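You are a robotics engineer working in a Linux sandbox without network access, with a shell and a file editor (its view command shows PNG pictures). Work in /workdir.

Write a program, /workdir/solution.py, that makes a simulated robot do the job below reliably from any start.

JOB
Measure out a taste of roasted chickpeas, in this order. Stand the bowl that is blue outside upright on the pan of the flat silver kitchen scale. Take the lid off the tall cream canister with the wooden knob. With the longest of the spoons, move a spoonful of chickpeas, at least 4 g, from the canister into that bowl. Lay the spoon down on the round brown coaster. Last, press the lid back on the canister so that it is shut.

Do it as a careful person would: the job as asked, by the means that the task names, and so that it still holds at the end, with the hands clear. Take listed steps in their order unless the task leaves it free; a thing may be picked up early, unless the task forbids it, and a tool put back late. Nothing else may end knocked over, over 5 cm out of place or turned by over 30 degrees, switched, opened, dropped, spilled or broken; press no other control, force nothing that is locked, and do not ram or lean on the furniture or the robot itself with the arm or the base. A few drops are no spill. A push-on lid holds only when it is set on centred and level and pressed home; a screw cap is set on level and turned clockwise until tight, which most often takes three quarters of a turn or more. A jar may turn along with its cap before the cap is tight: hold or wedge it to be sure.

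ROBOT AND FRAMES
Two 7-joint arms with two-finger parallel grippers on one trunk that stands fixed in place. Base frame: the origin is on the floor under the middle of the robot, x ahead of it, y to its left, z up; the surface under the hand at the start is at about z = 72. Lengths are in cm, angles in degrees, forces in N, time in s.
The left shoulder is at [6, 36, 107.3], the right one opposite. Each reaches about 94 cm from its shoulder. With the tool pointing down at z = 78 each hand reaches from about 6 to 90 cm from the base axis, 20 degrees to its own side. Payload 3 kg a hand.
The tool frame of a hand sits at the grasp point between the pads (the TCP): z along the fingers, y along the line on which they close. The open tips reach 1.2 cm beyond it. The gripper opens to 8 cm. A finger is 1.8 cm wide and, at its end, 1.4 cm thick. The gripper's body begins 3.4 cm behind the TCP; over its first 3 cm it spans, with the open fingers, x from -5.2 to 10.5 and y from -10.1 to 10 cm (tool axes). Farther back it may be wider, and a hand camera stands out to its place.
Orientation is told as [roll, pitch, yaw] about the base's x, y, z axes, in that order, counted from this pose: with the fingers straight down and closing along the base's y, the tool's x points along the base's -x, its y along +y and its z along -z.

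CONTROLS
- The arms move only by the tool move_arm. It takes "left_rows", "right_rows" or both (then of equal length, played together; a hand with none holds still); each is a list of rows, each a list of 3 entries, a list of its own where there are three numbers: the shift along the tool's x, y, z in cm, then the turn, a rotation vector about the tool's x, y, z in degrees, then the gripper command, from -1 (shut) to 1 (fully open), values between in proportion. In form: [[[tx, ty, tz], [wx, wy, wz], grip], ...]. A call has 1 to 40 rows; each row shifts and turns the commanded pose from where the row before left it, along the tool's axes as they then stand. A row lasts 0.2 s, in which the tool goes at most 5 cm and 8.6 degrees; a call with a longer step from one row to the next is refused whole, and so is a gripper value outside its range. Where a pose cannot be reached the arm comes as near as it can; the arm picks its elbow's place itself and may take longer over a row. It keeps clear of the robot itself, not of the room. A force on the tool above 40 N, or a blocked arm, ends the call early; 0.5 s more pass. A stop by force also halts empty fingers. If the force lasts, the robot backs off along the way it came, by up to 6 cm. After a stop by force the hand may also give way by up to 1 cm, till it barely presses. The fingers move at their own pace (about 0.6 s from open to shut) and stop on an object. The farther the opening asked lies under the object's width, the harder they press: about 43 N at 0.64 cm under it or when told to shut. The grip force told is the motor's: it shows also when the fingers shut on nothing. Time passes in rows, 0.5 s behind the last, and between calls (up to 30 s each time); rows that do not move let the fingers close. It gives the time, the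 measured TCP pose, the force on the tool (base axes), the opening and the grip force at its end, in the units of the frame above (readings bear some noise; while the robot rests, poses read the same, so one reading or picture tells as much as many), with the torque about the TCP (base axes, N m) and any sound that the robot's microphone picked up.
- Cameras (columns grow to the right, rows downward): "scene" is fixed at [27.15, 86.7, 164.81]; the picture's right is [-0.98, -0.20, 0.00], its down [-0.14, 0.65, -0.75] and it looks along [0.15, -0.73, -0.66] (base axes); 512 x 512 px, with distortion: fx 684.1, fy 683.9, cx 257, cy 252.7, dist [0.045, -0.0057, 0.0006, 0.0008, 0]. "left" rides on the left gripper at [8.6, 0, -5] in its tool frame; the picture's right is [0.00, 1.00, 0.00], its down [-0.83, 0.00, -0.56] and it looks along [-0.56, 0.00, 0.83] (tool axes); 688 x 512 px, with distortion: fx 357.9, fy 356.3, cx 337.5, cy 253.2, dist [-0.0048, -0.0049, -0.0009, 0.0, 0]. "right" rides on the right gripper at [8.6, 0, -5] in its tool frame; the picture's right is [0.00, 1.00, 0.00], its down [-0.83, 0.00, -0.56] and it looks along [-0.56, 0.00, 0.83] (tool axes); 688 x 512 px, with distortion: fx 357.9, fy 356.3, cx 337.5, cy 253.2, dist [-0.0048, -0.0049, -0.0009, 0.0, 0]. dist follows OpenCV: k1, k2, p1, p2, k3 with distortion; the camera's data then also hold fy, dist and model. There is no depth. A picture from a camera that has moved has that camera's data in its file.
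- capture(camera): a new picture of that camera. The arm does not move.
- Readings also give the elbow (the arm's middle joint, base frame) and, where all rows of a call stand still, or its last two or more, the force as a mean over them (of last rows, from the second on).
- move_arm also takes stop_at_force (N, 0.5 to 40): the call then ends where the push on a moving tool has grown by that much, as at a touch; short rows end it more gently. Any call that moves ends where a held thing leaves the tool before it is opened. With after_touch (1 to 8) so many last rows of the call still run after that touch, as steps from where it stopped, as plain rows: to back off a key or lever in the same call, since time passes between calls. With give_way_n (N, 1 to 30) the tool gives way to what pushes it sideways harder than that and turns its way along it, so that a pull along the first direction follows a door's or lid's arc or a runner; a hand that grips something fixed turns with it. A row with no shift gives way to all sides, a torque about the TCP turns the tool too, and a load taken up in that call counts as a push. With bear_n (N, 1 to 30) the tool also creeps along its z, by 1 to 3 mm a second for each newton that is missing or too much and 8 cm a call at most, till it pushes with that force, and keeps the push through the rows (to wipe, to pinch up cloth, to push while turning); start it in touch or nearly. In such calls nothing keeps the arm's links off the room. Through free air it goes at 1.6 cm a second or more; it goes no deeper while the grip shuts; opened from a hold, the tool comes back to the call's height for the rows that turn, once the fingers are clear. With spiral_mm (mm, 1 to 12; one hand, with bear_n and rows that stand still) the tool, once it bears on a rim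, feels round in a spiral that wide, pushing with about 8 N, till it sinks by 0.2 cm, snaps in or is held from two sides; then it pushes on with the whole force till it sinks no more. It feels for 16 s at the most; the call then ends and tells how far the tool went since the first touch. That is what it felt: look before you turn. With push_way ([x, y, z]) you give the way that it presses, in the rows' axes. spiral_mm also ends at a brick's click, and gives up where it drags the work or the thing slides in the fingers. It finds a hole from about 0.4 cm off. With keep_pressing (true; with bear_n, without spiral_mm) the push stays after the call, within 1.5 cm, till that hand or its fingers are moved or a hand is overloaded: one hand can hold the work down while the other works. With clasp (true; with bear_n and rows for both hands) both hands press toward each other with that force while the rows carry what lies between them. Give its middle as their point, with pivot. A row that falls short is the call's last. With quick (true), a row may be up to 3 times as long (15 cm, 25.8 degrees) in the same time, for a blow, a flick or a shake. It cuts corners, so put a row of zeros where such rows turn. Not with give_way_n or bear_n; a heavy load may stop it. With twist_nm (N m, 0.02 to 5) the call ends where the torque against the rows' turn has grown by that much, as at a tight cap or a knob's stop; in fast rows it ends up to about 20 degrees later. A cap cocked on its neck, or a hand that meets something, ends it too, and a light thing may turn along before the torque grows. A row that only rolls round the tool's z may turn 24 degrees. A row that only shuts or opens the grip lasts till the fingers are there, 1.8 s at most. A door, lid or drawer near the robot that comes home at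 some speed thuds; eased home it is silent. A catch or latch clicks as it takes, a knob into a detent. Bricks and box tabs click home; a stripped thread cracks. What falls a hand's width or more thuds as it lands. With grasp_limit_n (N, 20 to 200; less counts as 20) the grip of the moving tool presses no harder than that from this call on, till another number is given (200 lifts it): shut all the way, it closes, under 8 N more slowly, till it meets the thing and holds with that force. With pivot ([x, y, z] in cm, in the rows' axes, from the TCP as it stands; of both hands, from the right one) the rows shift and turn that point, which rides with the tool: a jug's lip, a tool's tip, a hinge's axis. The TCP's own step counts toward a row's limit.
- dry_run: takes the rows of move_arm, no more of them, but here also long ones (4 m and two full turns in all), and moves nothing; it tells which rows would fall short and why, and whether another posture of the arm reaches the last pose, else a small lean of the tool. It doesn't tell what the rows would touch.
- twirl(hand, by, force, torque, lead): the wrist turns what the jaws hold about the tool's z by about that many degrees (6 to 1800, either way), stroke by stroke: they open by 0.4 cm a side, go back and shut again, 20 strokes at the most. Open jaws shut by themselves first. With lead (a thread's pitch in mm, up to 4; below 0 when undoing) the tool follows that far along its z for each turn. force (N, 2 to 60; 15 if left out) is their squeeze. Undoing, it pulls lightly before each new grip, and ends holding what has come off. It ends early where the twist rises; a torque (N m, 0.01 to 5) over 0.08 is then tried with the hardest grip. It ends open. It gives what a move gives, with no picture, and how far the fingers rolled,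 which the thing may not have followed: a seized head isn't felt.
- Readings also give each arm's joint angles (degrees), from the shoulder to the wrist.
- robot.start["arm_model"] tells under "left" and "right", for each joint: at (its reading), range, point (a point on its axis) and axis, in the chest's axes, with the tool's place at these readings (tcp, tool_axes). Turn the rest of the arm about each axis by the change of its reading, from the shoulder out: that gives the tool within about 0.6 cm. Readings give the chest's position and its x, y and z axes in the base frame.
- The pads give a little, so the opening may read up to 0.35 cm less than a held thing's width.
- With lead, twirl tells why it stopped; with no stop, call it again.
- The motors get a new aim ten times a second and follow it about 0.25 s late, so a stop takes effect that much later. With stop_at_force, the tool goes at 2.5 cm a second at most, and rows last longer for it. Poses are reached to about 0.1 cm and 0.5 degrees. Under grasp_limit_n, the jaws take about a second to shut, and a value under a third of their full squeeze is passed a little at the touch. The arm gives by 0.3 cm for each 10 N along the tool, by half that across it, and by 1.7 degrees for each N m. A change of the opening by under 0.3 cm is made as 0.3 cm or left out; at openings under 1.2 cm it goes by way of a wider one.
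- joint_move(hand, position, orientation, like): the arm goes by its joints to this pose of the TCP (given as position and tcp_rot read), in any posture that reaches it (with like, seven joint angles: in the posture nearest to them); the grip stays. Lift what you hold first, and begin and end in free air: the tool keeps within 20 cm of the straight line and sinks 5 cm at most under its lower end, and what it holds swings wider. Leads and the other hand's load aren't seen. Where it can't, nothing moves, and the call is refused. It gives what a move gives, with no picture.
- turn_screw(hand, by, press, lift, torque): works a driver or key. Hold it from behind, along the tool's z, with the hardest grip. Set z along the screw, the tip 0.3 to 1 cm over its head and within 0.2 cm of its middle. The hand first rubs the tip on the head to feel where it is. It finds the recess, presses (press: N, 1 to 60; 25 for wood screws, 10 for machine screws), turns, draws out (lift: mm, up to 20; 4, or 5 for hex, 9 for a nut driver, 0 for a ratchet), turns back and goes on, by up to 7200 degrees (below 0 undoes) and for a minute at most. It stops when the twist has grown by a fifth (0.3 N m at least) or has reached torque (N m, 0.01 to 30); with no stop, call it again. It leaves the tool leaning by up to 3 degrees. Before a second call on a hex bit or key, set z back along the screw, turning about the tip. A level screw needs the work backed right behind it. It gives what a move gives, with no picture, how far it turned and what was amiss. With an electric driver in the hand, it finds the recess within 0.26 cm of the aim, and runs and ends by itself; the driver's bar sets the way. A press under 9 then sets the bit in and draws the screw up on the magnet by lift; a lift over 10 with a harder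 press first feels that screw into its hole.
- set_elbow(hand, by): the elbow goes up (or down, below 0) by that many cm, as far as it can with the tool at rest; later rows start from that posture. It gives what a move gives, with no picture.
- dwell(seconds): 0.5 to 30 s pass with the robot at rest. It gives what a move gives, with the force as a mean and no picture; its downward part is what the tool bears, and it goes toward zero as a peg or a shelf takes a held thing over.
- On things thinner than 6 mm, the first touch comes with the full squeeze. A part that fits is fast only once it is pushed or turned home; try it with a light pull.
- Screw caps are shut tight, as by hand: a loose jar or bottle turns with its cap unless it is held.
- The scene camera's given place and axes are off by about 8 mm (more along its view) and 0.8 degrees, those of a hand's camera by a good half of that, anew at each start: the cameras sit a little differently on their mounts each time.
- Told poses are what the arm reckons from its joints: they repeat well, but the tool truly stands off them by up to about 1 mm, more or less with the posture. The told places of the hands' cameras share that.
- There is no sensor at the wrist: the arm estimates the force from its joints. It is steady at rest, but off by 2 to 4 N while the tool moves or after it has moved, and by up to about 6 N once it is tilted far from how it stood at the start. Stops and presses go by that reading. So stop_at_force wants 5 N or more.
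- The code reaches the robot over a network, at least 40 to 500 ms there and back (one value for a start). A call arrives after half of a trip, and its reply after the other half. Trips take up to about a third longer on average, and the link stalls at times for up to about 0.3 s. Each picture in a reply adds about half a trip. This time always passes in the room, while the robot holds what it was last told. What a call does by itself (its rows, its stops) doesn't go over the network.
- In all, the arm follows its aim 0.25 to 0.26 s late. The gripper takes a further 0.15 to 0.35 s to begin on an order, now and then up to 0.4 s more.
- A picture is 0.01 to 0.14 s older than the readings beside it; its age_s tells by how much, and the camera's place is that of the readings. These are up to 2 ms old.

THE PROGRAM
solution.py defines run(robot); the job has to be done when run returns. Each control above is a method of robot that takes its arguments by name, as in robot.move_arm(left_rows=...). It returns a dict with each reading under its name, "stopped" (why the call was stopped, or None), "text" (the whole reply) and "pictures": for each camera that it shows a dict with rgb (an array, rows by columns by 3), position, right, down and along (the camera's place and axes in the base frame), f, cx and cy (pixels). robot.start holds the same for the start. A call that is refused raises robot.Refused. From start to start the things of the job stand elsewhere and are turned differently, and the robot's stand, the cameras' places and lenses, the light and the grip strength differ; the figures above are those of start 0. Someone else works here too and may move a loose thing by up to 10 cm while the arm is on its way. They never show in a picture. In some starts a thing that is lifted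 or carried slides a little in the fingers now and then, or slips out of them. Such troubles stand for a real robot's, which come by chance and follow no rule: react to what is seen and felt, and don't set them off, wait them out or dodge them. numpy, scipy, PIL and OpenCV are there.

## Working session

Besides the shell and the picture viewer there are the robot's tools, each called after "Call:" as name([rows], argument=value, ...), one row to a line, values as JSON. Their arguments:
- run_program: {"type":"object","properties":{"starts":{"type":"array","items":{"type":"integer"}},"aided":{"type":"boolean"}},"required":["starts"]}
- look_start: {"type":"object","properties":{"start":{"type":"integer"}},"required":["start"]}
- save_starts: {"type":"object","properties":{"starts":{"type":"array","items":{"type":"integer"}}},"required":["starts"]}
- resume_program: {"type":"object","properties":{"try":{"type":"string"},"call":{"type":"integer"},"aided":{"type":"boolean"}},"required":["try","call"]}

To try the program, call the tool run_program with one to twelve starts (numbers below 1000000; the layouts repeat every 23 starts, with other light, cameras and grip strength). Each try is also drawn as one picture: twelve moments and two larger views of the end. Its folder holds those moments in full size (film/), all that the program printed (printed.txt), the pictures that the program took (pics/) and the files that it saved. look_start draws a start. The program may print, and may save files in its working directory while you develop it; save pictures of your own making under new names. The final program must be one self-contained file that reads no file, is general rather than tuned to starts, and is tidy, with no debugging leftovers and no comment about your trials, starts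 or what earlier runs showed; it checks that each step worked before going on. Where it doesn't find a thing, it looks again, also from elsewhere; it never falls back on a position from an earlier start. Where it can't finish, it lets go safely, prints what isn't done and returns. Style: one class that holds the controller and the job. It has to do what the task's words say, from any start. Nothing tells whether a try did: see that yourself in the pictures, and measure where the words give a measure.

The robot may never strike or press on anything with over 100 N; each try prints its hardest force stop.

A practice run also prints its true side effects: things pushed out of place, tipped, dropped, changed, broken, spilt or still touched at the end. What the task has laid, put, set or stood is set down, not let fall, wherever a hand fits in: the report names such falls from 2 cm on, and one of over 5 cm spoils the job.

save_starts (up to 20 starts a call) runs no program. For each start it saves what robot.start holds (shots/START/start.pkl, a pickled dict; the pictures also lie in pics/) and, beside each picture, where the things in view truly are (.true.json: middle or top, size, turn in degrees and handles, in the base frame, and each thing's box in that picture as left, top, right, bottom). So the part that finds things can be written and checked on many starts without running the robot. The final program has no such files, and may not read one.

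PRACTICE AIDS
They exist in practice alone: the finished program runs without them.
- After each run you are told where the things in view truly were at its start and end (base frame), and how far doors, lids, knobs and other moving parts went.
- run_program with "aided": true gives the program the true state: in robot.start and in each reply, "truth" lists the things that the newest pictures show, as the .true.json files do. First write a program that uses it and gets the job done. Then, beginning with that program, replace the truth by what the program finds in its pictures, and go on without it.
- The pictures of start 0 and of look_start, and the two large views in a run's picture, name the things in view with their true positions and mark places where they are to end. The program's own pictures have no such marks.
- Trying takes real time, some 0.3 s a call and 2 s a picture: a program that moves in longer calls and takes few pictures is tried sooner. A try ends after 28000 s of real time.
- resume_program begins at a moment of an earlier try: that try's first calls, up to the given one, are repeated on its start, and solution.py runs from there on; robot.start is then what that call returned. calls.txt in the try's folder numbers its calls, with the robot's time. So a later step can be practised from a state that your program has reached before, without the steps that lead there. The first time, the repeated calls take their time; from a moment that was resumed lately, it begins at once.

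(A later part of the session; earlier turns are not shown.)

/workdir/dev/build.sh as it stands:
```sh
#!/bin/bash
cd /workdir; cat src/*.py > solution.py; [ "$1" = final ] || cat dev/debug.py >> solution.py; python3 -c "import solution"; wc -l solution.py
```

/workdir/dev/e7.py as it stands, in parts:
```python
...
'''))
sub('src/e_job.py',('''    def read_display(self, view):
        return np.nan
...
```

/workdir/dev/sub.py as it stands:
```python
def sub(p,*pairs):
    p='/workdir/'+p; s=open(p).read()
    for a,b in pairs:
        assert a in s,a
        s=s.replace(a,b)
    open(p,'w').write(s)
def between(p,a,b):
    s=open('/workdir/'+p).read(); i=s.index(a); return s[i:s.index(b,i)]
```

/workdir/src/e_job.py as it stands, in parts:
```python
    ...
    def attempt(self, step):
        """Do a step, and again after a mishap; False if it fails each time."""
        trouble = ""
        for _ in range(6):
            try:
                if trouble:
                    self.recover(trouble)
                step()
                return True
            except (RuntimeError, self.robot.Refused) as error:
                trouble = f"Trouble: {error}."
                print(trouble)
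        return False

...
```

View /workdir/dev/z.png

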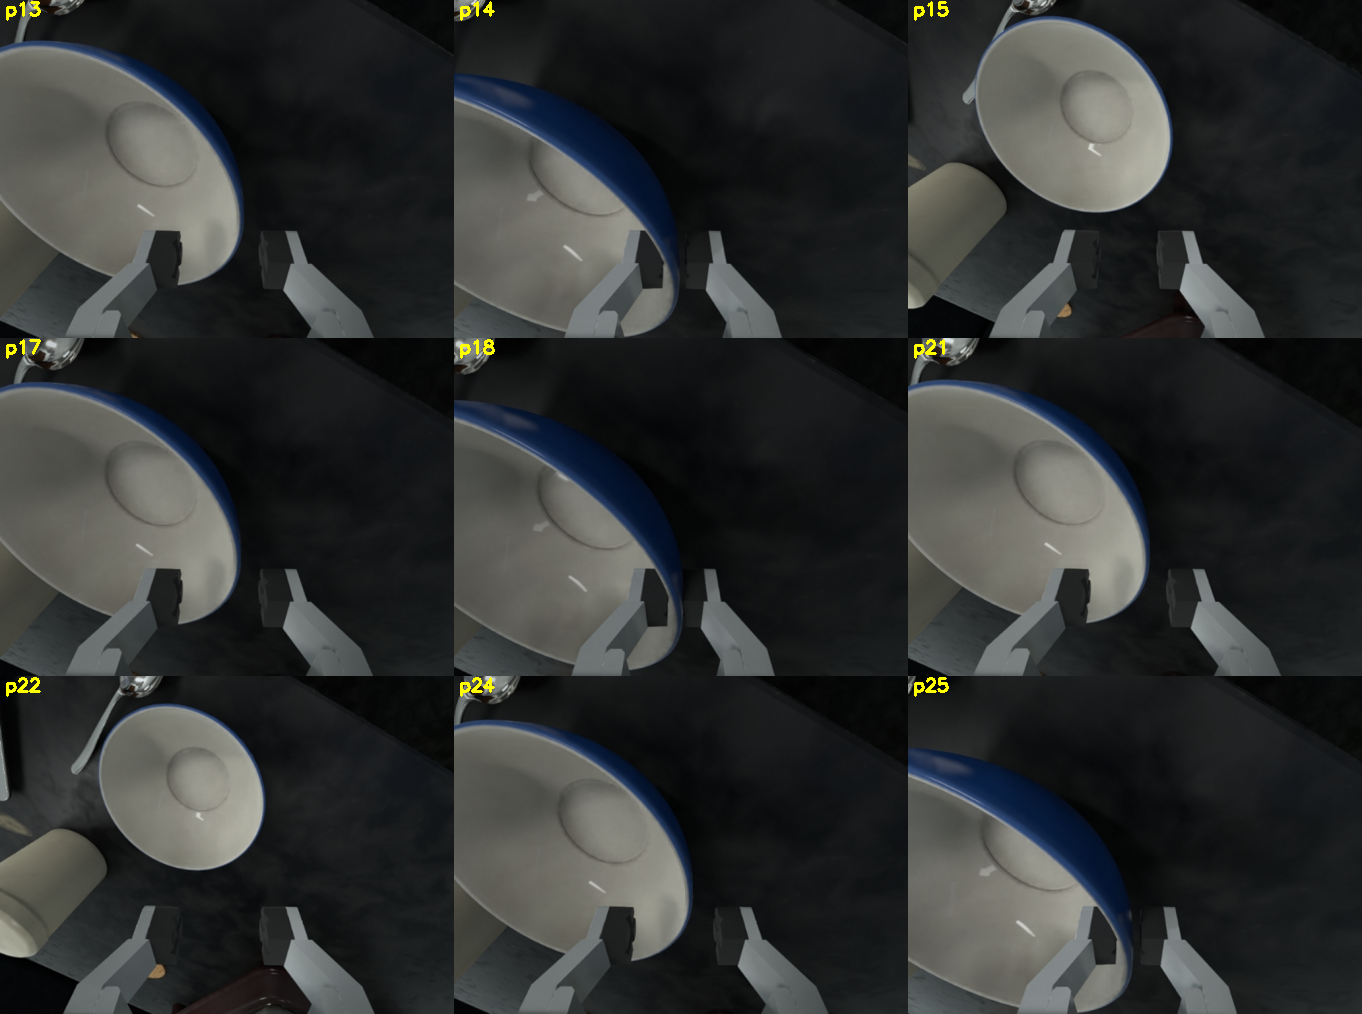

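```bash
cd /workdir/dev; python3 - <<'E'
from sub import *
sub('src/e_job.py',('''        trouble = ""
        for _ in range(6):''','''        trouble = ""
        for _ in range(12):'''))
E
./build.sh final; cd ..; cp solution.py /tmp/final_056.py; awk 'length>120' solution.py | wc -l; diff /tmp/final_052.py solution.py
```

```text
1458 solution.py
0
170c170
< SPOON_TIP, SPOON_HOLLOW, SPOON_REST = shift(9.45, 0, 1.4), (6.4, 0, 1.4), shift(-2.7, 0, 0.35) @ turn(y=-2)
---
> SPOON_TIP, SPOON_HOLLOW, SPOON_REST = shift(9.45, 0, 1.4), (6.4, 0, 1.4), shift(-2.3, 0, 0.35) @ turn(y=-2)
203c203
< # Turns about the tool's x and y, through the pinched point, by which a held thing may have swung.
---
> # How a held thing may have slipped: turns about the tool's x and y through the pinched point, and a way backward.
205c205,207
< SWINGS = {"bowl": [(0, 0), (-5, 0), (5, 0)], "lid": [(0, 0)], "spoon": [(0, angle) for angle in range(8, -57, -4)]}
---
> SLIPS = {"bowl": [(0, 0, 0), (-5, 0, 0), (5, 0, 0)], "lid": [(0, 0, 0)],
>          "spoon": [*itertools.product([0], range(8, -57, -4), [0]),
>                    *itertools.product([0], range(0, -17, -4), (0.6, 1.2, 1.8))]}
1121,1123c1123,1125
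<         for x, y in SWINGS[self.held]:
<             pose, support, count = self.fit_held(view, swing(x, y) @ expected, slide)
<             evidence = support * count * (1 - abs(y) / 125)
---
>         for x, y, back in SLIPS[self.held]:
>             pose, support, count = self.fit_held(view, swing(x, y) @ expected @ shift(-back), slide)
>             evidence = support * count * (1 - abs(y) / 125 - back / 20)
1369c1371
<         return not self.held and np.linalg.norm(points, axis=1).max() < 4.7
---
>         return not self.held and all(np.linalg.norm(points, axis=1) < (3.8, 5.0))
1427c1429
<         for _ in range(6):
---
>         for _ in range(12):
```

Call:
run_program(starts=[169,170,171,172,173,174,175,176,177,178,179,180])

```text
start 169: the program ran to its end; ended at 298 s after 158 calls; force stops 0; side effects: none; picture: runs/056_start169/film.png
truly, at the start (base frame, cm): rinsing bowl middle [36.6, 26.4, 75.4], turned -49.0 degrees; kitchen scale pan top [45.8, -16.0, 73.8], turned -90.0 degrees; chickpea canister middle [59.3, 19.3, 78.7], turned 173.0 degrees; spoon middle [53.5, 5.6, 72.9], turned 30.0 degrees; coaster middle [79.3, 22.1, 72.3], turned 180.0 degrees; mug middle [66.4, 43.2, 84.4], turned -114.0 degrees; lid middle [59.3, 19.3, 86.3], turned 173.0 degrees; kitchen scale middle [44.0, -16.0, 72.9], turned -90.0 degrees; mug middle [73.3, 42.5, 84.4], turned -128.0 degrees; paper napkin middle [67.5, 54.9, 81.2], its own corners [[60.7, 61.6, 83.7], [60.4, 48.0, 83.4], [75.4, 48.1, 80.8], [75.4, 61.7, 80.8]], 100% lying open; paper napkin middle [67.5, 54.9, 81.0], its own corners [[60.7, 61.7, 83.5], [60.4, 48.1, 83.2], [75.4, 48.2, 80.7], [75.4, 61.8, 80.7]], 98% lying open; paper napkin middle [67.5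, 54.9, 80.9], its own corners [[60.6, 61.6, 83.3], [60.4, 48.1, 83.1], [75.4, 48.1, 80.6], [75.4, 61.7, 80.6]], 100% lying open; kitchen scale tare button middle [35.4, -21.5, 73.9], slid to -0.0 (shut 0.0, open 0.2); saucer middle [62.5, -25.5, 72.9], turned -90.0 degrees; tea cup middle [82.3, 43.1, 83.6], turned -97.0 degrees; serving tray middle [80.0, 50.0, 82.0], turned -90.0 degrees
truly, at the end (base frame, cm): rinsing bowl middle [46.0, -17.1, 77.2], turned -126.0 degrees; kitchen scale pan top [45.8, -16.0, 73.8], turned -90.0 degrees; chickpea canister middle [59.5, 19.3, 78.7], turned 173.0 degrees; spoon middle [78.6, 19.6, 73.2], turned 74.0 degrees; coaster middle [79.4, 22.3, 72.3], turned 180.0 degrees
truly, parts that move: kitchen scale tare button slides from 0 (shut) to 2 (open) mm: -0 at the start, -0 to -0 on the way, -0 at the end
Trouble: the bowl slipped out of the fingers.
Done, with 9 g of chickpeas in the bowl.

start 170: the program ran to its end; ended at 249 s after 135 calls; force stops 0; side effects: none; picture: runs/056_start170/film.png
truly, at the start (base frame, cm): rinsing bowl middle [42.4, 15.5, 75.4], turned -62.0 degrees; kitchen scale pan top [45.8, -21.0, 73.8], turned -90.0 degrees; chickpea canister middle [66.6, -11.8, 78.7], turned 169.0 degrees; spoon middle [44.2, -2.3, 72.9], turned -13.0 degrees; coaster middle [74.8, 14.4, 72.3], turned -76.0 degrees; lid middle [66.6, -11.8, 86.3], turned 169.0 degrees; mug middle [66.4, 38.2, 84.4], turned -114.0 degrees; mug middle [73.3, 37.5, 84.4], turned -128.0 degrees; saucer middle [62.5, -30.5, 72.9], turned -90.0 degrees; teaspoon middle [73.0, -31.0, 72.7], turned 93.0 degrees; kitchen scale middle [44.0, -21.0, 72.9], turned -90.0 degrees; teaspoon middle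 [77.0, -31.0, 72.7], turned 86.0 degrees; tea cup middle [82.2, 38.1, 83.6], turned -97.0 degrees; sugar bowl lid middle [90.0, -27.5, 79.6], turned -90.0 degrees; paper napkin middle [67.5, 49.9, 81.2], its own corners [[60.7, 56.6, 83.7], [60.4, 43.0, 83.4], [75.4, 43.1, 80.8], [75.4, 56.7, 80.8]], 100% lying open; paper napkin middle [67.5, 49.9, 81.0], its own corners [[60.7, 56.7, 83.5], [60.4, 43.1, 83.2], [75.4, 43.2, 80.7], [75.4, 56.8, 80.7]], 98% lying open
truly, at the end (base frame, cm): rinsing bowl middle [45.8, -22.3, 77.2], turned -153.0 degrees; kitchen scale pan top [45.8, -21.0, 73.8], turned -90.0 degrees; chickpea canister middle [66.7, -11.8, 78.7], turned 169.0 degrees; spoon middle [72.3, 13.7, 73.2], turned 15.0 degrees; coaster middle [74.8, 14.4, 72.3], turned -76.0 degrees
truly, parts that move: kitchen scale tare button slides from 0 (shut) to 2 (open) mm: -0 at the start, -0 to -0 on the way, -0 at the end
Done, with 12 g of chickpeas in the bowl.

start 171: the program ran to its end; ended at 311 s after 171 calls; force stops 0; side effects: none; picture: runs/056_start171/film.png
truly, at the start (base frame, cm): rinsing bowl middle [43.0, 21.8, 75.4], turned 91.0 degrees; kitchen scale pan top [45.8, -21.0, 73.8], turned -90.0 degrees; chickpea canister middle [58.6, -2.3, 78.7], turned 170.0 degrees; spoon middle [36.5, 6.0, 72.9], turned -166.0 degrees; coaster middle [84.8, 11.7, 72.3], turned -12.0 degrees; lid middle [58.6, -2.3, 86.3], turned 170.0 degrees; mug middle [66.4, 38.2, 84.4], turned -114.0 degrees; kitchen scale middle [44.0, -21.0, 72.9], turned -90.0 degrees; mug middle [73.3, 37.5, 84.4], turned -128.0 degrees; saucer middle [62.5, -30.5, 72.9], turned -90.0 degrees; kitchen scale tare button middle [35.4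, -26.5, 73.9], slid to -0.0 (shut 0.0, open 0.2); paper napkin middle [67.5, 49.9, 81.2], its own corners [[60.7, 56.6, 83.7], [60.4, 43.0, 83.4], [75.4, 43.1, 80.8], [75.4, 56.7, 80.8]], 100% lying open; paper napkin middle [67.5, 49.9, 81.0], its own corners [[60.7, 56.7, 83.5], [60.4, 43.1, 83.2], [75.4, 43.2, 80.7], [75.4, 56.8, 80.7]], 98% lying open; paper napkin middle [67.5, 49.9, 80.9], its own corners [[60.6, 56.6, 83.3], [60.4, 43.1, 83.1], [75.4, 43.1, 80.6], [75.4, 56.7, 80.6]], 100% lying open; teaspoon middle [73.0, -31.0, 72.7], turned 93.0 degrees; teaspoon middle [77.0, -31.0, 72.7], turned 86.0 degrees
truly, at the end (base frame, cm): rinsing bowl middle [45.7, -20.8, 77.2], turned -14.0 degrees; kitchen scale pan top [45.8, -21.0, 73.8], turned -90.0 degrees; chickpea canister middle [58.7, -2.4, 78.7], turned 170.0 degrees; spoon middle [82.7, 11.4, 73.2], turned 13.0 degrees; coaster middle [85.3, 11.8, 72.3], turned -12.0 degrees
truly, parts that move: kitchen scale tare button slides from 0 (shut) to 2 (open) mm: -0 at the start, -0 to -0 on the way, -0 at the end
Done, with 11 g of chickpeas in the bowl.

start 172: the program ran to its end; ended at 235 s after 136 calls; force stops 0; side effects: none; picture: runs/056_start172/film.png
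truly, at the start (base frame, cm): rinsing bowl middle [38.4, 25.9, 75.4], turned -87.0 degrees; kitchen scale pan top [45.8, -16.0, 73.8], turned -90.0 degrees; chickpea canister middle [67.7, 10.1, 78.7], turned -160.0 degrees; spoon middle [36.9, 11.2, 72.9], turned -10.0 degrees; coaster middle [84.8, 9.6, 72.3], turned -64.0 degrees; mug middle [66.4, 43.2, 84.4], turned -114.0 degrees; mug middle [73.3, 42.5, 84.4], turned -128.0 degrees; paper napkin middle [67.5, 54.9, 81.2], its own corners [[60.7, 61.6, 83.7], [60.4, 48.1, 83.4], [75.4, 48.1, 80.8], [75.4, 61.7, 80.8]], 100% lying open; lid middle [67.7, 10.1, 86.3], turned -160.0 degrees; paper napkin middle [67.5, 55.0, 81.0], its own corners [[60.7, 61.7, 83.5], [60.4, 48.1, 83.2], [75.4, 48.2, 80.7], [75.4, 61.8, 80.7]], 98% lying open; paper napkin middle [67.5, 54.9, 80.9], its own corners [[60.6, 61.6, 83.3], [60.4, 48.1, 83.1], [75.4, 48.1, 80.6], [75.4, 61.7, 80.6]], 100% lying open; paper napkin middle [67.5, 55.0, 80.8], its own corners [[60.6, 61.7, 83.2], [60.4, 48.1, 82.9], [75.4, 48.2, 80.5], [75.4, 61.8, 80.5]], 97% lying open; kitchen scale middle [44.0, -16.0, 72.9], turned -90.0 degrees; saucer middle [62.5, -25.5, 72.9], turned -90.0 degrees; tea cup middle [82.2, 43.1, 83.6], turned -97.0 degrees; serving tray middle [80.0, 50.0, 82.0], turned -90.0 degrees
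truly, at the end (base frame, cm): rinsing bowl middle [45.9, -15.7, 77.2], turned 169.0 degrees; kitchen scale pan top [45.8, -16.0, 73.8], turned -90.0 degrees; chickpea canister middle [68.0, 10.0, 78.7], turned -160.0 degrees; spoon middle [84.2, 12.0, 73.2], turned -75.0 degrees; coaster middle [84.9, 9.6, 72.3], turned -65.0 degrees
truly, parts that move: kitchen scale tare button slides from 0 (shut) to 2 (open) mm: -0 at the start, -0 to -0 on the way, -0 at the end
Done, with 13 g of chickpeas in the bowl.

start 173: the program ran to its end; ended at 290 s after 199 calls; force stops 0; side effects: none; picture: runs/056_start173/film.png
truly, at the start (base frame, cm): rinsing bowl middle [44.9, 22.8, 75.4], turned 14.0 degrees; kitchen scale pan top [45.8, -21.0, 73.8], turned -90.0 degrees; chickpea canister middle [65.9, -3.0, 78.7], turned -17.0 degrees; spoon middle [41.8, 5.2, 72.9], turned 7.0 degrees; coaster middle [83.2, 4.0, 72.3], turned 122.0 degrees; mug middle [66.4, 38.2, 84.4], turned -114.0 degrees; lid middle [65.9, -3.0, 86.3], turned -17.0 degrees; mug middle [73.3, 37.5, 84.4], turned -128.0 degrees; kitchen scale middle [44.0, -21.0, 72.9], turned -90.0 degrees; saucer middle [62.5, -30.5, 72.9], turned -90.0 degrees; paper napkin middle [67.5, 49.9, 81.2], its own corners [[60.7, 56.6, 83.7], [60.4, 43.0, 83.4], [75.4, 43.1, 80.8], [75.4, 56.7, 80.8]], 100% lying open; paper napkin middle [67.5, 49.9, 81.0], its own corners [[60.7, 56.7, 83.5], [60.4, 43.1, 83.2], [75.4, 43.2, 80.7], [75.4, 56.8, 80.7]], 98% lying open; paper napkin middle [67.5, 49.9, 80.9], its own corners [[60.6, 56.6, 83.3], [60.4, 43.1, 83.1], [75.4, 43.1, 80.6], [75.4, 56.7, 80.6]], 100% lying open; paper napkin middle [67.5, 49.9, 80.8], its own corners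 [[60.6, 56.7, 83.2], [60.4, 43.1, 82.9], [75.4, 43.2, 80.5], [75.4, 56.8, 80.5]], 97% lying open; tea cup middle [82.2, 38.1, 83.6], turned -97.0 degrees; kitchen scale tare button middle [35.4, -26.5, 73.9], slid to -0.0 (shut 0.0, open 0.2)
truly, at the end (base frame, cm): rinsing bowl middle [45.8, -20.8, 77.2], turned -5.0 degrees; kitchen scale pan top [45.8, -21.0, 73.8], turned -90.0 degrees; chickpea canister middle [66.1, -3.2, 78.7], turned -17.0 degrees; spoon middle [82.5, 6.3, 73.2], turned -74.0 degrees; coaster middle [83.4, 3.7, 72.3], turned 123.0 degrees
truly, parts that move: kitchen scale tare button slides from 0 (shut) to 2 (open) mm: -0 at the start, -0 to -0 on the way, -0 at the end
Trouble: the bowl slipped out of the fingers.
Trouble: the bowl slipped out of the fingers.
Trouble: the bowl slipped out of the fingers.
Trouble: the bowl slipped out of the fingers.
Done, with 16 g of chickpeas in the bowl.

start 174: the program ran to its end; ended at 274 s after 134 calls; force stops 0; side effects: none; picture: runs/056_start174/film.png
truly, at the start (base frame, cm): rinsing bowl middle [41.5, 9.8, 75.4], turned -85.0 degrees; kitchen scale pan top [50.8, -26.0, 73.8], turned -90.0 degrees; chickpea canister middle [73.6, -4.2, 78.7], turned 124.0 degrees; spoon middle [50.2, -9.2, 72.9], turned -25.0 degrees; coaster middle [74.2, 11.4, 72.3], turned 119.0 degrees; lid middle [73.6, -4.2, 86.3], turned 124.0 degrees; mug middle [71.4, 33.2, 84.4], turned -114.0 degrees; kitchen scale middle [49.0, -26.0, 72.9], turned -90.0 degrees; kitchen scale tare button middle [40.4, -31.5, 73.9], slid to -0.0 (shut 0.0, open 0.2); mug middle [78.3, 32.5, 84.4], turned -128.0 degrees; saucer middle [67.5, -35.5, 72.9], turned -90.0 degrees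; paper napkin middle [72.5, 44.9, 81.2], its own corners [[65.7, 51.6, 83.7], [65.4, 38.0, 83.4], [80.4, 38.1, 80.8], [80.4, 51.7, 80.8]], 100% lying open; paper napkin middle [72.5, 44.9, 81.0], its own corners [[65.7, 51.7, 83.5], [65.4, 38.1, 83.2], [80.4, 38.2, 80.7], [80.4, 51.8, 80.7]], 98% lying open; paper napkin middle [72.5, 44.9, 80.9], its own corners [[65.6, 51.6, 83.3], [65.4, 38.1, 83.1], [80.4, 38.1, 80.6], [80.4, 51.7, 80.6]], 100% lying open; teaspoon middle [78.0, -36.0, 72.7], turned 93.0 degrees
truly, at the end (base frame, cm): rinsing bowl middle [50.7, -27.8, 77.2], turned -29.0 degrees; kitchen scale pan top [50.8, -26.0, 73.8], turned -90.0 degrees; chickpea canister middle [74.0, -4.2, 78.7], turned 125.0 degrees; spoon middle [72.0, 12.0, 73.2], turned -15.0 degrees; coaster middle [74.2, 11.4, 72.3], turned 120.0 degrees
truly, parts that move: kitchen scale tare button slides from 0 (shut) to 2 (open) mm: -0 at the start, -0 to -0 on the way, -0 at the end
Done, with 12 g of chickpeas in the bowl.

start 175: the program ran to its end; ended at 289 s after 173 calls; force stops 0; side effects: none; picture: runs/056_start175/film.png
truly, at the start (base frame, cm): rinsing bowl middle [38.1, 16.4, 75.4], turned -168.0 degrees; kitchen scale pan top [40.8, -21.0, 73.8], turned -90.0 degrees; chickpea canister middle [58.0, -12.5, 78.7], turned 171.0 degrees; spoon middle [35.0, -3.9, 72.9], turned 165.0 degrees; coaster middle [78.3, 6.1, 72.3], turned 158.0 degrees; lid middle [58.0, -12.5, 86.3], turned 171.0 degrees; mug middle [61.4, 38.2, 84.4], turned -114.0 degrees; saucer middle [57.5, -30.5, 72.9], turned -90.0 degrees; teaspoon middle [68.0, -31.0, 72.7], turned 93.0 degrees; mug middle [68.3, 37.5, 84.4], turned -128.0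 degrees; saucer middle [57.5, -47.0, 72.9], turned -90.0 degrees; teaspoon middle [72.0, -31.0, 72.7], turned 86.0 degrees; milk jug middle [78.0, -40.0, 77.0], turned 60.0 degrees; kitchen scale middle [39.0, -21.0, 72.9], turned -90.0 degrees; sugar bowl lid middle [85.0, -27.5, 79.6], turned -90.0 degrees; tea bag middle [68.2, -52.5, 72.4], turned 24.0 degrees
truly, at the end (base frame, cm): rinsing bowl middle [40.6, -22.5, 77.2], turned 95.0 degrees; kitchen scale pan top [40.8, -21.0, 73.8], turned -90.0 degrees; chickpea canister middle [58.2, -12.6, 78.7], turned 171.0 degrees; spoon middle [75.9, 6.7, 73.2], turned -15.0 degrees; coaster middle [78.3, 5.8, 72.3], turned 159.0 degrees; mug middle [61.4, 38.2, 84.4], turned -114.0 degrees
truly, parts that move: kitchen scale tare button slides from 0 (shut) to 2 (open) mm: -0 at the start, -0 to -0 on the way, -0 at the end
Trouble: the bowl slipped out of the fingers.
Trouble: the bowl slipped out of the fingers.
Done, with 15 g of chickpeas in the bowl.

start 176: the program ran to its end; ended at 263 s after 148 calls; force stops 0; side effects: none; picture: runs/056_start176/film.png
truly, at the start (base frame, cm): rinsing bowl middle [43.3, 18.5, 75.4], turned -148.0 degrees; kitchen scale pan top [50.8, -21.0, 73.8], turned -90.0 degrees; chickpea canister middle [69.6, -7.9, 78.7], turned -62.0 degrees; spoon middle [40.2, 0.8, 72.9], turned -5.0 degrees; coaster middle [65.9, 14.6, 72.3], turned -7.0 degrees; lid middle [69.6, -7.9, 86.3], turned -62.0 degrees; kitchen scale middle [49.0, -21.0, 72.9], turned -90.0 degrees; mug middle [71.4, 38.2, 84.4], turned -114.0 degrees; kitchen scale tare button middle [40.4, -26.5, 73.9], slid to -0.0 (shut 0.0, open 0.2); mug middle [78.3, 37.5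, 84.4], turned -128.0 degrees; saucer middle [67.5, -30.5, 72.9], turned -90.0 degrees; paper napkin middle [72.5, 49.9, 81.2], its own corners [[65.7, 56.6, 83.7], [65.4, 43.0, 83.4], [80.4, 43.1, 80.8], [80.4, 56.7, 80.8]], 100% lying open; paper napkin middle [72.5, 49.9, 80.9], its own corners [[65.6, 56.6, 83.3], [65.4, 43.1, 83.1], [80.4, 43.1, 80.6], [80.4, 56.7, 80.6]], 100% lying open
truly, at the end (base frame, cm): rinsing bowl middle [50.9, -20.8, 77.2], turned 135.0 degrees; kitchen scale pan top [50.8, -21.0, 73.8], turned -90.0 degrees; chickpea canister middle [69.7, -8.0, 78.7], turned -62.0 degrees; spoon middle [66.3, 12.3, 73.2], turned 104.0 degrees; coaster middle [65.9, 14.8, 72.3], turned -7.0 degrees
truly, parts that move: kitchen scale tare button slides from 0 (shut) to 2 (open) mm: -0 at the start, -0 to -0 on the way, -0 at the end
Trouble: the lid slipped out of the fingers.
Done, with 12 g of chickpeas in the bowl.

start 177: the program ran to its end; ended at 1123 s after 602 calls; force stops 0; side effects: none; picture: runs/056_start177/film.png
truly, at the start (base frame, cm): rinsing bowl middle [37.3, 21.0, 75.4], turned -106.0 degrees; kitchen scale pan top [45.8, -21.0, 73.8], turned -90.0 degrees; chickpea canister middle [59.5, -3.4, 78.7], turned -153.0 degrees; spoon middle [43.1, 1.3, 72.9], turned 54.0 degrees; coaster middle [85.0, 1.8, 72.3], turned 62.0 degrees; mug middle [66.4, 38.2, 84.4], turned -114.0 degrees; mug middle [73.3, 37.5, 84.4], turned -128.0 degrees; tea cup middle [82.2, 38.1, 83.6], turned -97.0 degrees; lid middle [59.5, -3.4, 86.3], turned -153.0 degrees; paper napkin middle [67.5, 49.9, 81.2], its own corners [[60.7, 56.6, 83.7], [60.4, 43.0, 83.4], [75.4, 43.1, 80.8], [75.4, 56.7, 80.8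]], 100% lying open; paper napkin middle [67.5, 49.9, 81.0], its own corners [[60.7, 56.7, 83.5], [60.4, 43.1, 83.2], [75.4, 43.2, 80.7], [75.4, 56.8, 80.7]], 98% lying open; paper napkin middle [67.5, 49.9, 80.9], its own corners [[60.6, 56.6, 83.3], [60.4, 43.1, 83.1], [75.4, 43.1, 80.6], [75.4, 56.7, 80.6]], 100% lying open; paper napkin middle [67.5, 49.9, 80.8], its own corners [[60.6, 56.7, 83.2], [60.4, 43.1, 82.9], [75.4, 43.2, 80.5], [75.4, 56.8, 80.5]], 97% lying open; serving tray middle [80.0, 45.0, 82.0], turned -90.0 degrees; saucer middle [62.5, -30.5, 72.9], turned -90.0 degrees; teaspoon middle [73.0, -31.0, 72.7], turned 93.0 degrees
truly, at the end (base frame, cm): rinsing bowl middle [37.7, -6.7, 75.7], turned -165.0 degrees; kitchen scale pan top [45.8, -21.0, 73.8], turned -90.0 degrees; chickpea canister middle [59.5, -3.4, 78.7], turned -153.0 degrees; spoon middle [43.1, 1.3, 73.2], turned 55.0 degrees; coaster middle [85.0, 1.8, 72.3], turned 62.0 degrees
truly, parts that move: kitchen scale tare button slides from 0 (shut) to 2 (open) mm: -0 at the start, -0 to -0 on the way, -0 at the end
Trouble: the bowl slipped out of the fingers.
Trouble: the bowl could not be grasped.
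Trouble: the bowl could not be grasped.
Trouble: the bowl could not be grasped.
Trouble: the bowl could not be grasped.
Trouble: the bowl could not be grasped.
Trouble: the bowl could not be grasped.
Trouble: the bowl could not be grasped.
Trouble: the bowl could not be grasped.
Trouble: the bowl could not be grasped.
Trouble: the bowl could not be grasped.
Trouble: the bowl could not be grasped.
Not done: stand the bowl on the scale, take the lid off, spoon the chickpeas into the bowl, lay the spoon on the coaster, leave the bowl on the scale, press the lid on.

start 178: the program ran to its end; ended at 257 s after 133 calls; force stops 0; side effects: none; picture: runs/056_start178/film.png
truly, at the start (base frame, cm): rinsing bowl middle [46.8, 12.9, 75.4], turned -48.0 degrees; kitchen scale pan top [50.8, -26.0, 73.8], turned -90.0 degrees; chickpea canister middle [73.8, -5.7, 78.7], turned 97.0 degrees; spoon middle [48.4, -3.8, 72.9], turned -167.0 degrees; coaster middle [70.6, 8.0, 72.3], turned 103.0 degrees; lid middle [73.8, -5.7, 86.3], turned 97.0 degrees; kitchen scale middle [49.0, -26.0, 72.9], turned -90.0 degrees; mug middle [71.4, 33.2, 84.4], turned -114.0 degrees; saucer middle [67.5, -35.5, 72.9], turned -90.0 degrees; kitchen scale tare button middle [40.4, -31.5, 73.9], slid to -0.0 (shut 0.0, open 0.2); teaspoon middle [78.0, -36.0, 72.7], turned 93.0 degrees; mug middle [78.3, 32.5, 84.4], turned -128.0 degrees; teaspoon middle [82.0, -36.0, 72.7], turned 86.0 degrees; paper napkin middle [72.5, 44.9, 81.2], its own corners [[65.7, 51.6, 83.7], [65.4, 38.1, 83.4], [80.4, 38.1, 80.8], [80.4, 51.7, 80.8]], 100% lying open; paper napkin middle [72.5, 44.9, 80.9], its own corners [[65.6, 51.6, 83.3], [65.4, 38.1, 83.1], [80.4, 38.1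, 80.6], [80.4, 51.7, 80.6]], 100% lying open; sugar bowl lid middle [95.0, -32.5, 79.6], turned -90.0 degrees
truly, at the end (base frame, cm): rinsing bowl middle [50.7, -26.3, 77.2], turned 10.0 degrees; kitchen scale pan top [50.8, -26.0, 73.8], turned -90.0 degrees; chickpea canister middle [73.7, -5.6, 78.7], turned 98.0 degrees; spoon middle [68.3, 8.6, 73.2], turned -16.0 degrees; coaster middle [70.6, 8.0, 72.3], turned 103.0 degrees
truly, parts that move: kitchen scale tare button slides from 0 (shut) to 2 (open) mm: -0 at the start, -0 to -0 on the way, -0 at the end
Done, with 10 g of chickpeas in the bowl.

start 179: the program ran to its end; ended at 335 s after 161 calls; force stops 0; side effects: none; picture: runs/056_start179/film.png
truly, at the start (base frame, cm): rinsing bowl middle [39.2, 11.1, 75.4], turned -63.0 degrees; kitchen scale pan top [50.8, -26.0, 73.8], turned -90.0 degrees; chickpea canister middle [62.8, -1.3, 78.7], turned -179.0 degrees; spoon middle [42.4, -5.8, 72.9], turned -158.0 degrees; coaster middle [77.9, -6.4, 72.3], turned 165.0 degrees; lid middle [62.8, -1.3, 86.3], turned -179.0 degrees; mug middle [71.4, 33.2, 84.4], turned -114.0 degrees; kitchen scale middle [49.0, -26.0, 72.9], turned -90.0 degrees; kitchen scale tare button middle [40.4, -31.5, 73.9], slid to -0.0 (shut 0.0, open 0.2); mug middle [78.3, 32.5, 84.4], turned -128.0 degrees; paper napkin middle [72.5, 44.9, 81.2], its own corners [[65.7, 51.6, 83.7], [65.4, 38.0, 83.4], [80.4, 38.1, 80.8], [80.4, 51.7, 80.8]], 100% lying open; paper napkin middle [72.5, 44.9, 81.0], its own corners [[65.7, 51.7, 83.5], [65.4, 38.1, 83.2], [80.4, 38.2, 80.7], [80.4, 51.8, 80.7]], 98% lying open; paper napkin middle [72.5, 44.9, 80.9], its own corners [[65.6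, 51.6, 83.3], [65.4, 38.1, 83.1], [80.4, 38.1, 80.6], [80.4, 51.7, 80.6]], 100% lying open; paper napkin middle [72.5, 44.9, 80.8], its own corners [[65.6, 51.7, 83.2], [65.4, 38.1, 82.9], [80.4, 38.2, 80.5], [80.4, 51.8, 80.5]], 97% lying open; saucer middle [67.5, -35.5, 72.9], turned -90.0 degrees; tea cup middle [87.2, 33.1, 83.6], turned -97.0 degrees
truly, at the end (base frame, cm): rinsing bowl middle [50.9, -26.2, 77.2], turned -81.0 degrees; kitchen scale pan top [50.8, -26.0, 73.8], turned -90.0 degrees; chickpea canister middle [62.6, -1.3, 78.7], turned -179.0 degrees; spoon middle [77.7, -8.9, 73.2], turned 89.0 degrees; coaster middle [77.9, -6.4, 72.3], turned 165.0 degrees
truly, parts that move: kitchen scale tare button slides from 0 (shut) to 2 (open) mm: -0 at the start, -0 to -0 on the way, -0 at the end
Done, with 10 g of chickpeas in the bowl.

start 180: the program ran to its end; ended at 231 s after 145 calls; force stops 0; side effects: none; picture: runs/056_start180/film.png
truly, at the start (base frame, cm): rinsing bowl middle [49.1, 17.9, 75.4], turned -178.0 degrees; kitchen scale pan top [50.8, -21.0, 73.8], turned -90.0 degrees; chickpea canister middle [73.4, 13.4, 78.7], turned 176.0 degrees; spoon middle [50.6, -1.8, 72.9], turned 28.0 degrees; coaster middle [78.6, -0.4, 72.3], turned -3.0 degrees; mug middle [71.4, 38.2, 84.4], turned -114.0 degrees; saucer middle [67.5, -30.5, 72.9], turned -90.0 degrees; kitchen scale middle [49.0, -21.0, 72.9], turned -90.0 degrees; teaspoon middle [78.0, -31.0, 72.7], turned 93.0 degrees; lid middle [73.4, 13.4, 86.3], turned 176.0 degrees; mug middle [78.3, 37.5, 84.4], turned -128.0 degrees; teaspoon middle [82.0, -31.0, 72.7], turned 86.0 degrees; kitchen scale tare button middle [40.4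, -26.5, 73.9], slid to -0.0 (shut 0.0, open 0.2); paper napkin middle [72.5, 49.9, 81.2], its own corners [[65.7, 56.6, 83.7], [65.4, 43.0, 83.4], [80.4, 43.1, 80.8], [80.4, 56.7, 80.8]], 100% lying open; paper napkin middle [72.5, 49.9, 81.0], its own corners [[65.7, 56.7, 83.5], [65.4, 43.1, 83.2], [80.4, 43.2, 80.7], [80.4, 56.8, 80.7]], 98% lying open; paper napkin middle [72.5, 49.9, 80.9], its own corners [[65.6, 56.6, 83.3], [65.4, 43.1, 83.1], [80.4, 43.1, 80.6], [80.4, 56.7, 80.6]], 100% lying open
truly, at the end (base frame, cm): rinsing bowl middle [51.0, -21.5, 77.2], turned 156.0 degrees; kitchen scale pan top [50.8, -21.0, 73.8], turned -90.0 degrees; chickpea canister middle [73.7, 13.3, 78.7], turned 176.0 degrees; spoon middle [76.3, -1.5, 73.2], turned 29.0 degrees; coaster middle [78.7, -0.2, 72.3], turned -4.0 degrees
truly, parts that move: kitchen scale tare button slides from 0 (shut) to 2 (open) mm: -0 at the start, -0 to -0 on the way, -0 at the end
Trouble: the bowl slipped out of the fingers.
Done, with 10 g of chickpeas in the bowl.
```

```bash
cd /workdir/runs/056_start177; sed -n 1,75p calls.txt | awk '{printf "%s:%s:%s  ",$1,$2,$4} END{print ""}' | fold -w 200; ls pics | grep png | head -30 | tr '\n' ' '; cmp /workdir/solution.py /tmp/final_056.py && echo same
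```

```text
1:2.4:move_arm  2:2.8:capture  3:3.5:capture  4:5.9:move_arm  5:6.3:capture  6:7.0:capture  7:10.8:move_arm  8:11.2:capture  9:11.9:capture  10:24.0:move_arm  11:26.8:move_arm  12:27.2:capture  13:28.
7:move_arm  14:32.4:move_arm  15:32.9:capture  16:36.7:move_arm  17:38.6:move_arm  18:39.0:capture  19:40.6:move_arm  20:42.0:move_arm  21:42.4:capture  22:43.2:dry_run  23:44.5:move_arm  24:45.9:move
_arm  25:47.2:move_arm  26:48.5:move_arm  27:49.9:move_arm  28:51.2:move_arm  29:52.6:move_arm  30:53.9:move_arm  31:55.4:move_arm  32:56.8:move_arm  33:58.1:move_arm  34:59.6:move_arm  35:61.6:move_a
rm  36:63.7:move_arm  37:64.1:capture  38:67.4:move_arm  39:67.8:capture  40:68.7:dry_run  41:72.2:move_arm  42:72.7:capture  43:76.6:move_arm  44:80.3:move_arm  45:80.8:capture  46:83.0:move_arm  47:
83.4:capture  48:84.3:dry_run  49:87.8:move_arm  50:88.3:capture  51:92.2:move_arm  52:92.7:capture  53:93.5:dry_run  54:97.1:move_arm  55:97.5:capture  56:101.3:move_arm  57:101.7:capture  58:102.6:d
ry_run  59:106.0:move_arm  60:106.4:capture  61:110.1:move_arm  62:113.9:move_arm  63:114.3:capture  64:116.4:move_arm  65:116.9:capture  66:117.7:dry_run  67:121.0:move_arm  68:121.5:capture  69:125.
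3:move_arm  70:125.7:capture  71:126.6:dry_run  72:129.9:move_arm  73:130.3:capture  74:134.1:move_arm  75:138.0:move_arm  
000_left.png 000_right.png 000_scene.png 002_left.png 003_right.png 006_left.png 007_right.png 009_left.png 011_right.png 015_left.png 019_left.png 023_left.png 026_left.png 046_left.png 049_left.png 052_left.png 057_left.png 059_left.png 063_left.png 065_left.png 069_left.png 072_left.png 075_left.png 079_left.png 082_left.png 085_left.png 088_left.png 091_left.png 095_left.png 097_left.png same
```

View /workdir/runs/056_start177/film.png

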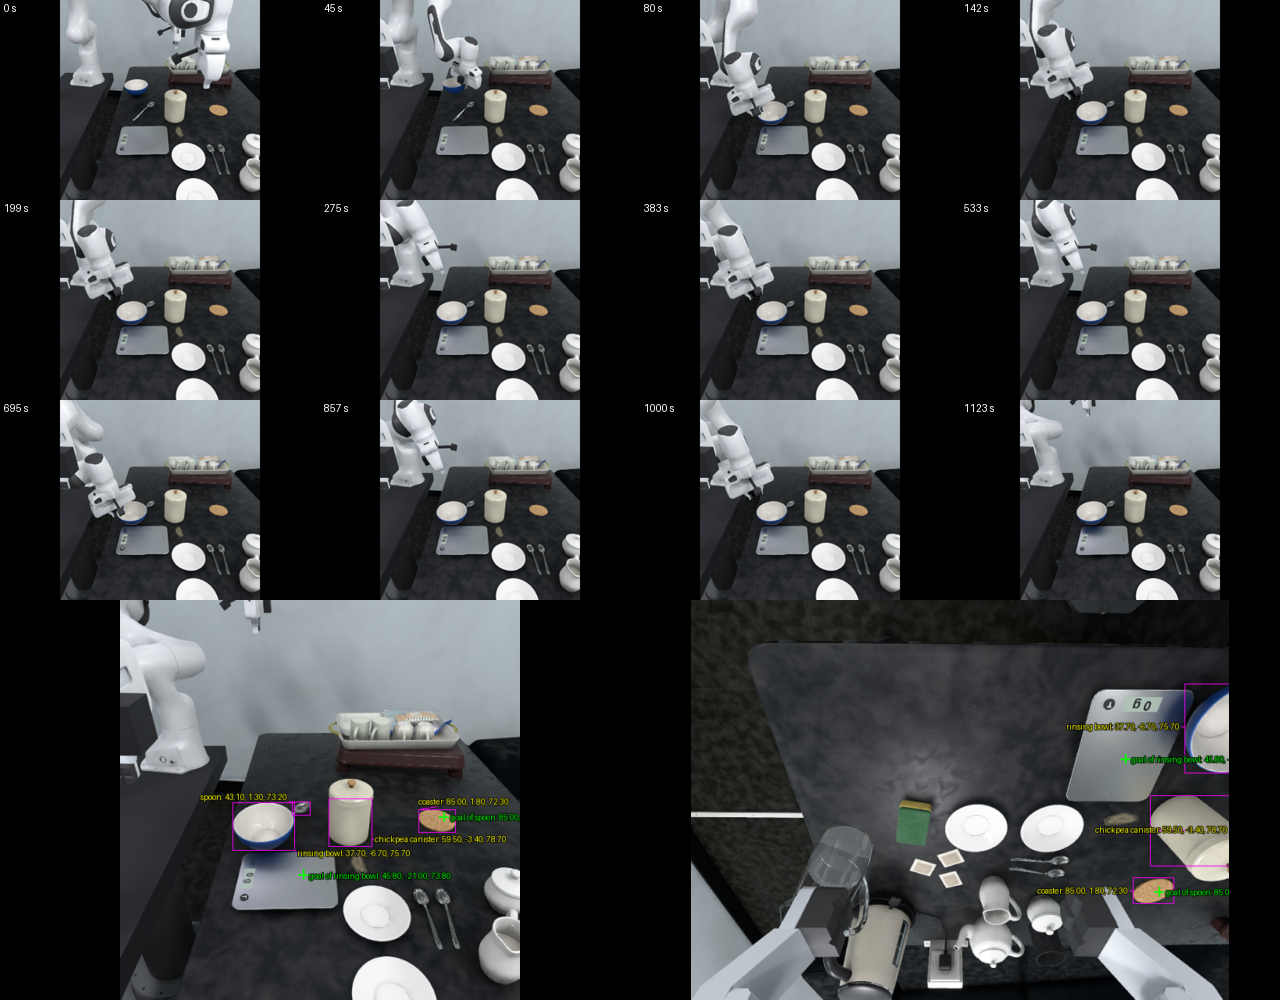

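```bash
cd /workdir; ls; ls runs/056_start177 | head -30; sed -n 28,110p runs/056_start177/calls.txt | cut -c1-200; cat runs/056_start177/printed.txt
```

```text
dev
pics
runs
shots
solution.py
src
start0
calls.txt
film
film.png
pics
printed.txt
solution.py
28 51.2 s move_arm
29 52.6 s move_arm
30 53.9 s move_arm
31 55.4 s move_arm
32 56.8 s move_arm
33 58.1 s move_arm
34 59.6 s move_arm
35 61.6 s move_arm
36 63.7 s move_arm
37 64.1 s capture
38 67.4 s move_arm
39 67.8 s capture
40 68.7 s dry_run
41 72.2 s move_arm
42 72.7 s capture
43 76.6 s move_arm
44 80.3 s move_arm
45 80.8 s capture
46 83.0 s move_arm
47 83.4 s capture
48 84.3 s dry_run
49 87.8 s move_arm
50 88.3 s capture
51 92.2 s move_arm
52 92.7 s capture
53 93.5 s dry_run
54 97.1 s move_arm
55 97.5 s capture
56 101.3 s move_arm
57 101.7 s capture
58 102.6 s dry_run
59 106.0 s move_arm
60 106.4 s capture
61 110.1 s move_arm
62 113.9 s move_arm
63 114.3 s capture
64 116.4 s move_arm
65 116.9 s capture
66 117.7 s dry_run
67 121.0 s move_arm
68 121.5 s capture
69 125.3 s move_arm
70 125.7 s capture
71 126.6 s dry_run
72 129.9 s move_arm
73 130.3 s capture
74 134.1 s move_arm
75 138.0 s move_arm
76 138.5 s capture
77 140.6 s move_arm
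78 141.0 s capture
79 141.8 s dry_run
80 145.2 s move_arm
81 145.7 s capture
82 149.4 s move_arm
83 149.8 s capture
84 150.7 s dry_run
85 154.0 s move_arm
86 154.4 s capture
87 158.2 s move_arm
88 162.0 s move_arm
89 162.4 s capture
90 164.6 s move_arm
91 165.0 s capture
92 165.8 s dry_run
93 169.2 s move_arm
94 169.6 s capture
95 173.4 s move_arm
96 173.8 s capture
97 174.6 s dry_run
98 178.0 s move_arm
99 178.4 s capture
100 182.2 s move_arm
101 185.9 s move_arm
102 186.4 s capture
103 188.5 s move_arm
104 189.0 s capture
105 189.8 s dry_run
106 193.2 s move_arm
107 193.6 s capture
108 197.4 s move_arm
109 197.8 s capture
110 198.7 s dry_run
Trouble: the bowl slipped out of the fingers.
Trouble: the bowl could not be grasped.
Trouble: the bowl could not be grasped.
Trouble: the bowl could not be grasped.
Trouble: the bowl could not be grasped.
Trouble: the bowl could not be grasped.
Trouble: the bowl could not be grasped.
Trouble: the bowl could not be grasped.
Trouble: the bowl could not be grasped.
Trouble: the bowl could not be grasped.
Trouble: the bowl could not be grasped.
Trouble: the bowl could not be grasped.
Not done: stand the bowl on the scale, take the lid off, spoon the chickpeas into the bowl, lay the spoon on the coaster, leave the bowl on the scale, press the lid on.
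```

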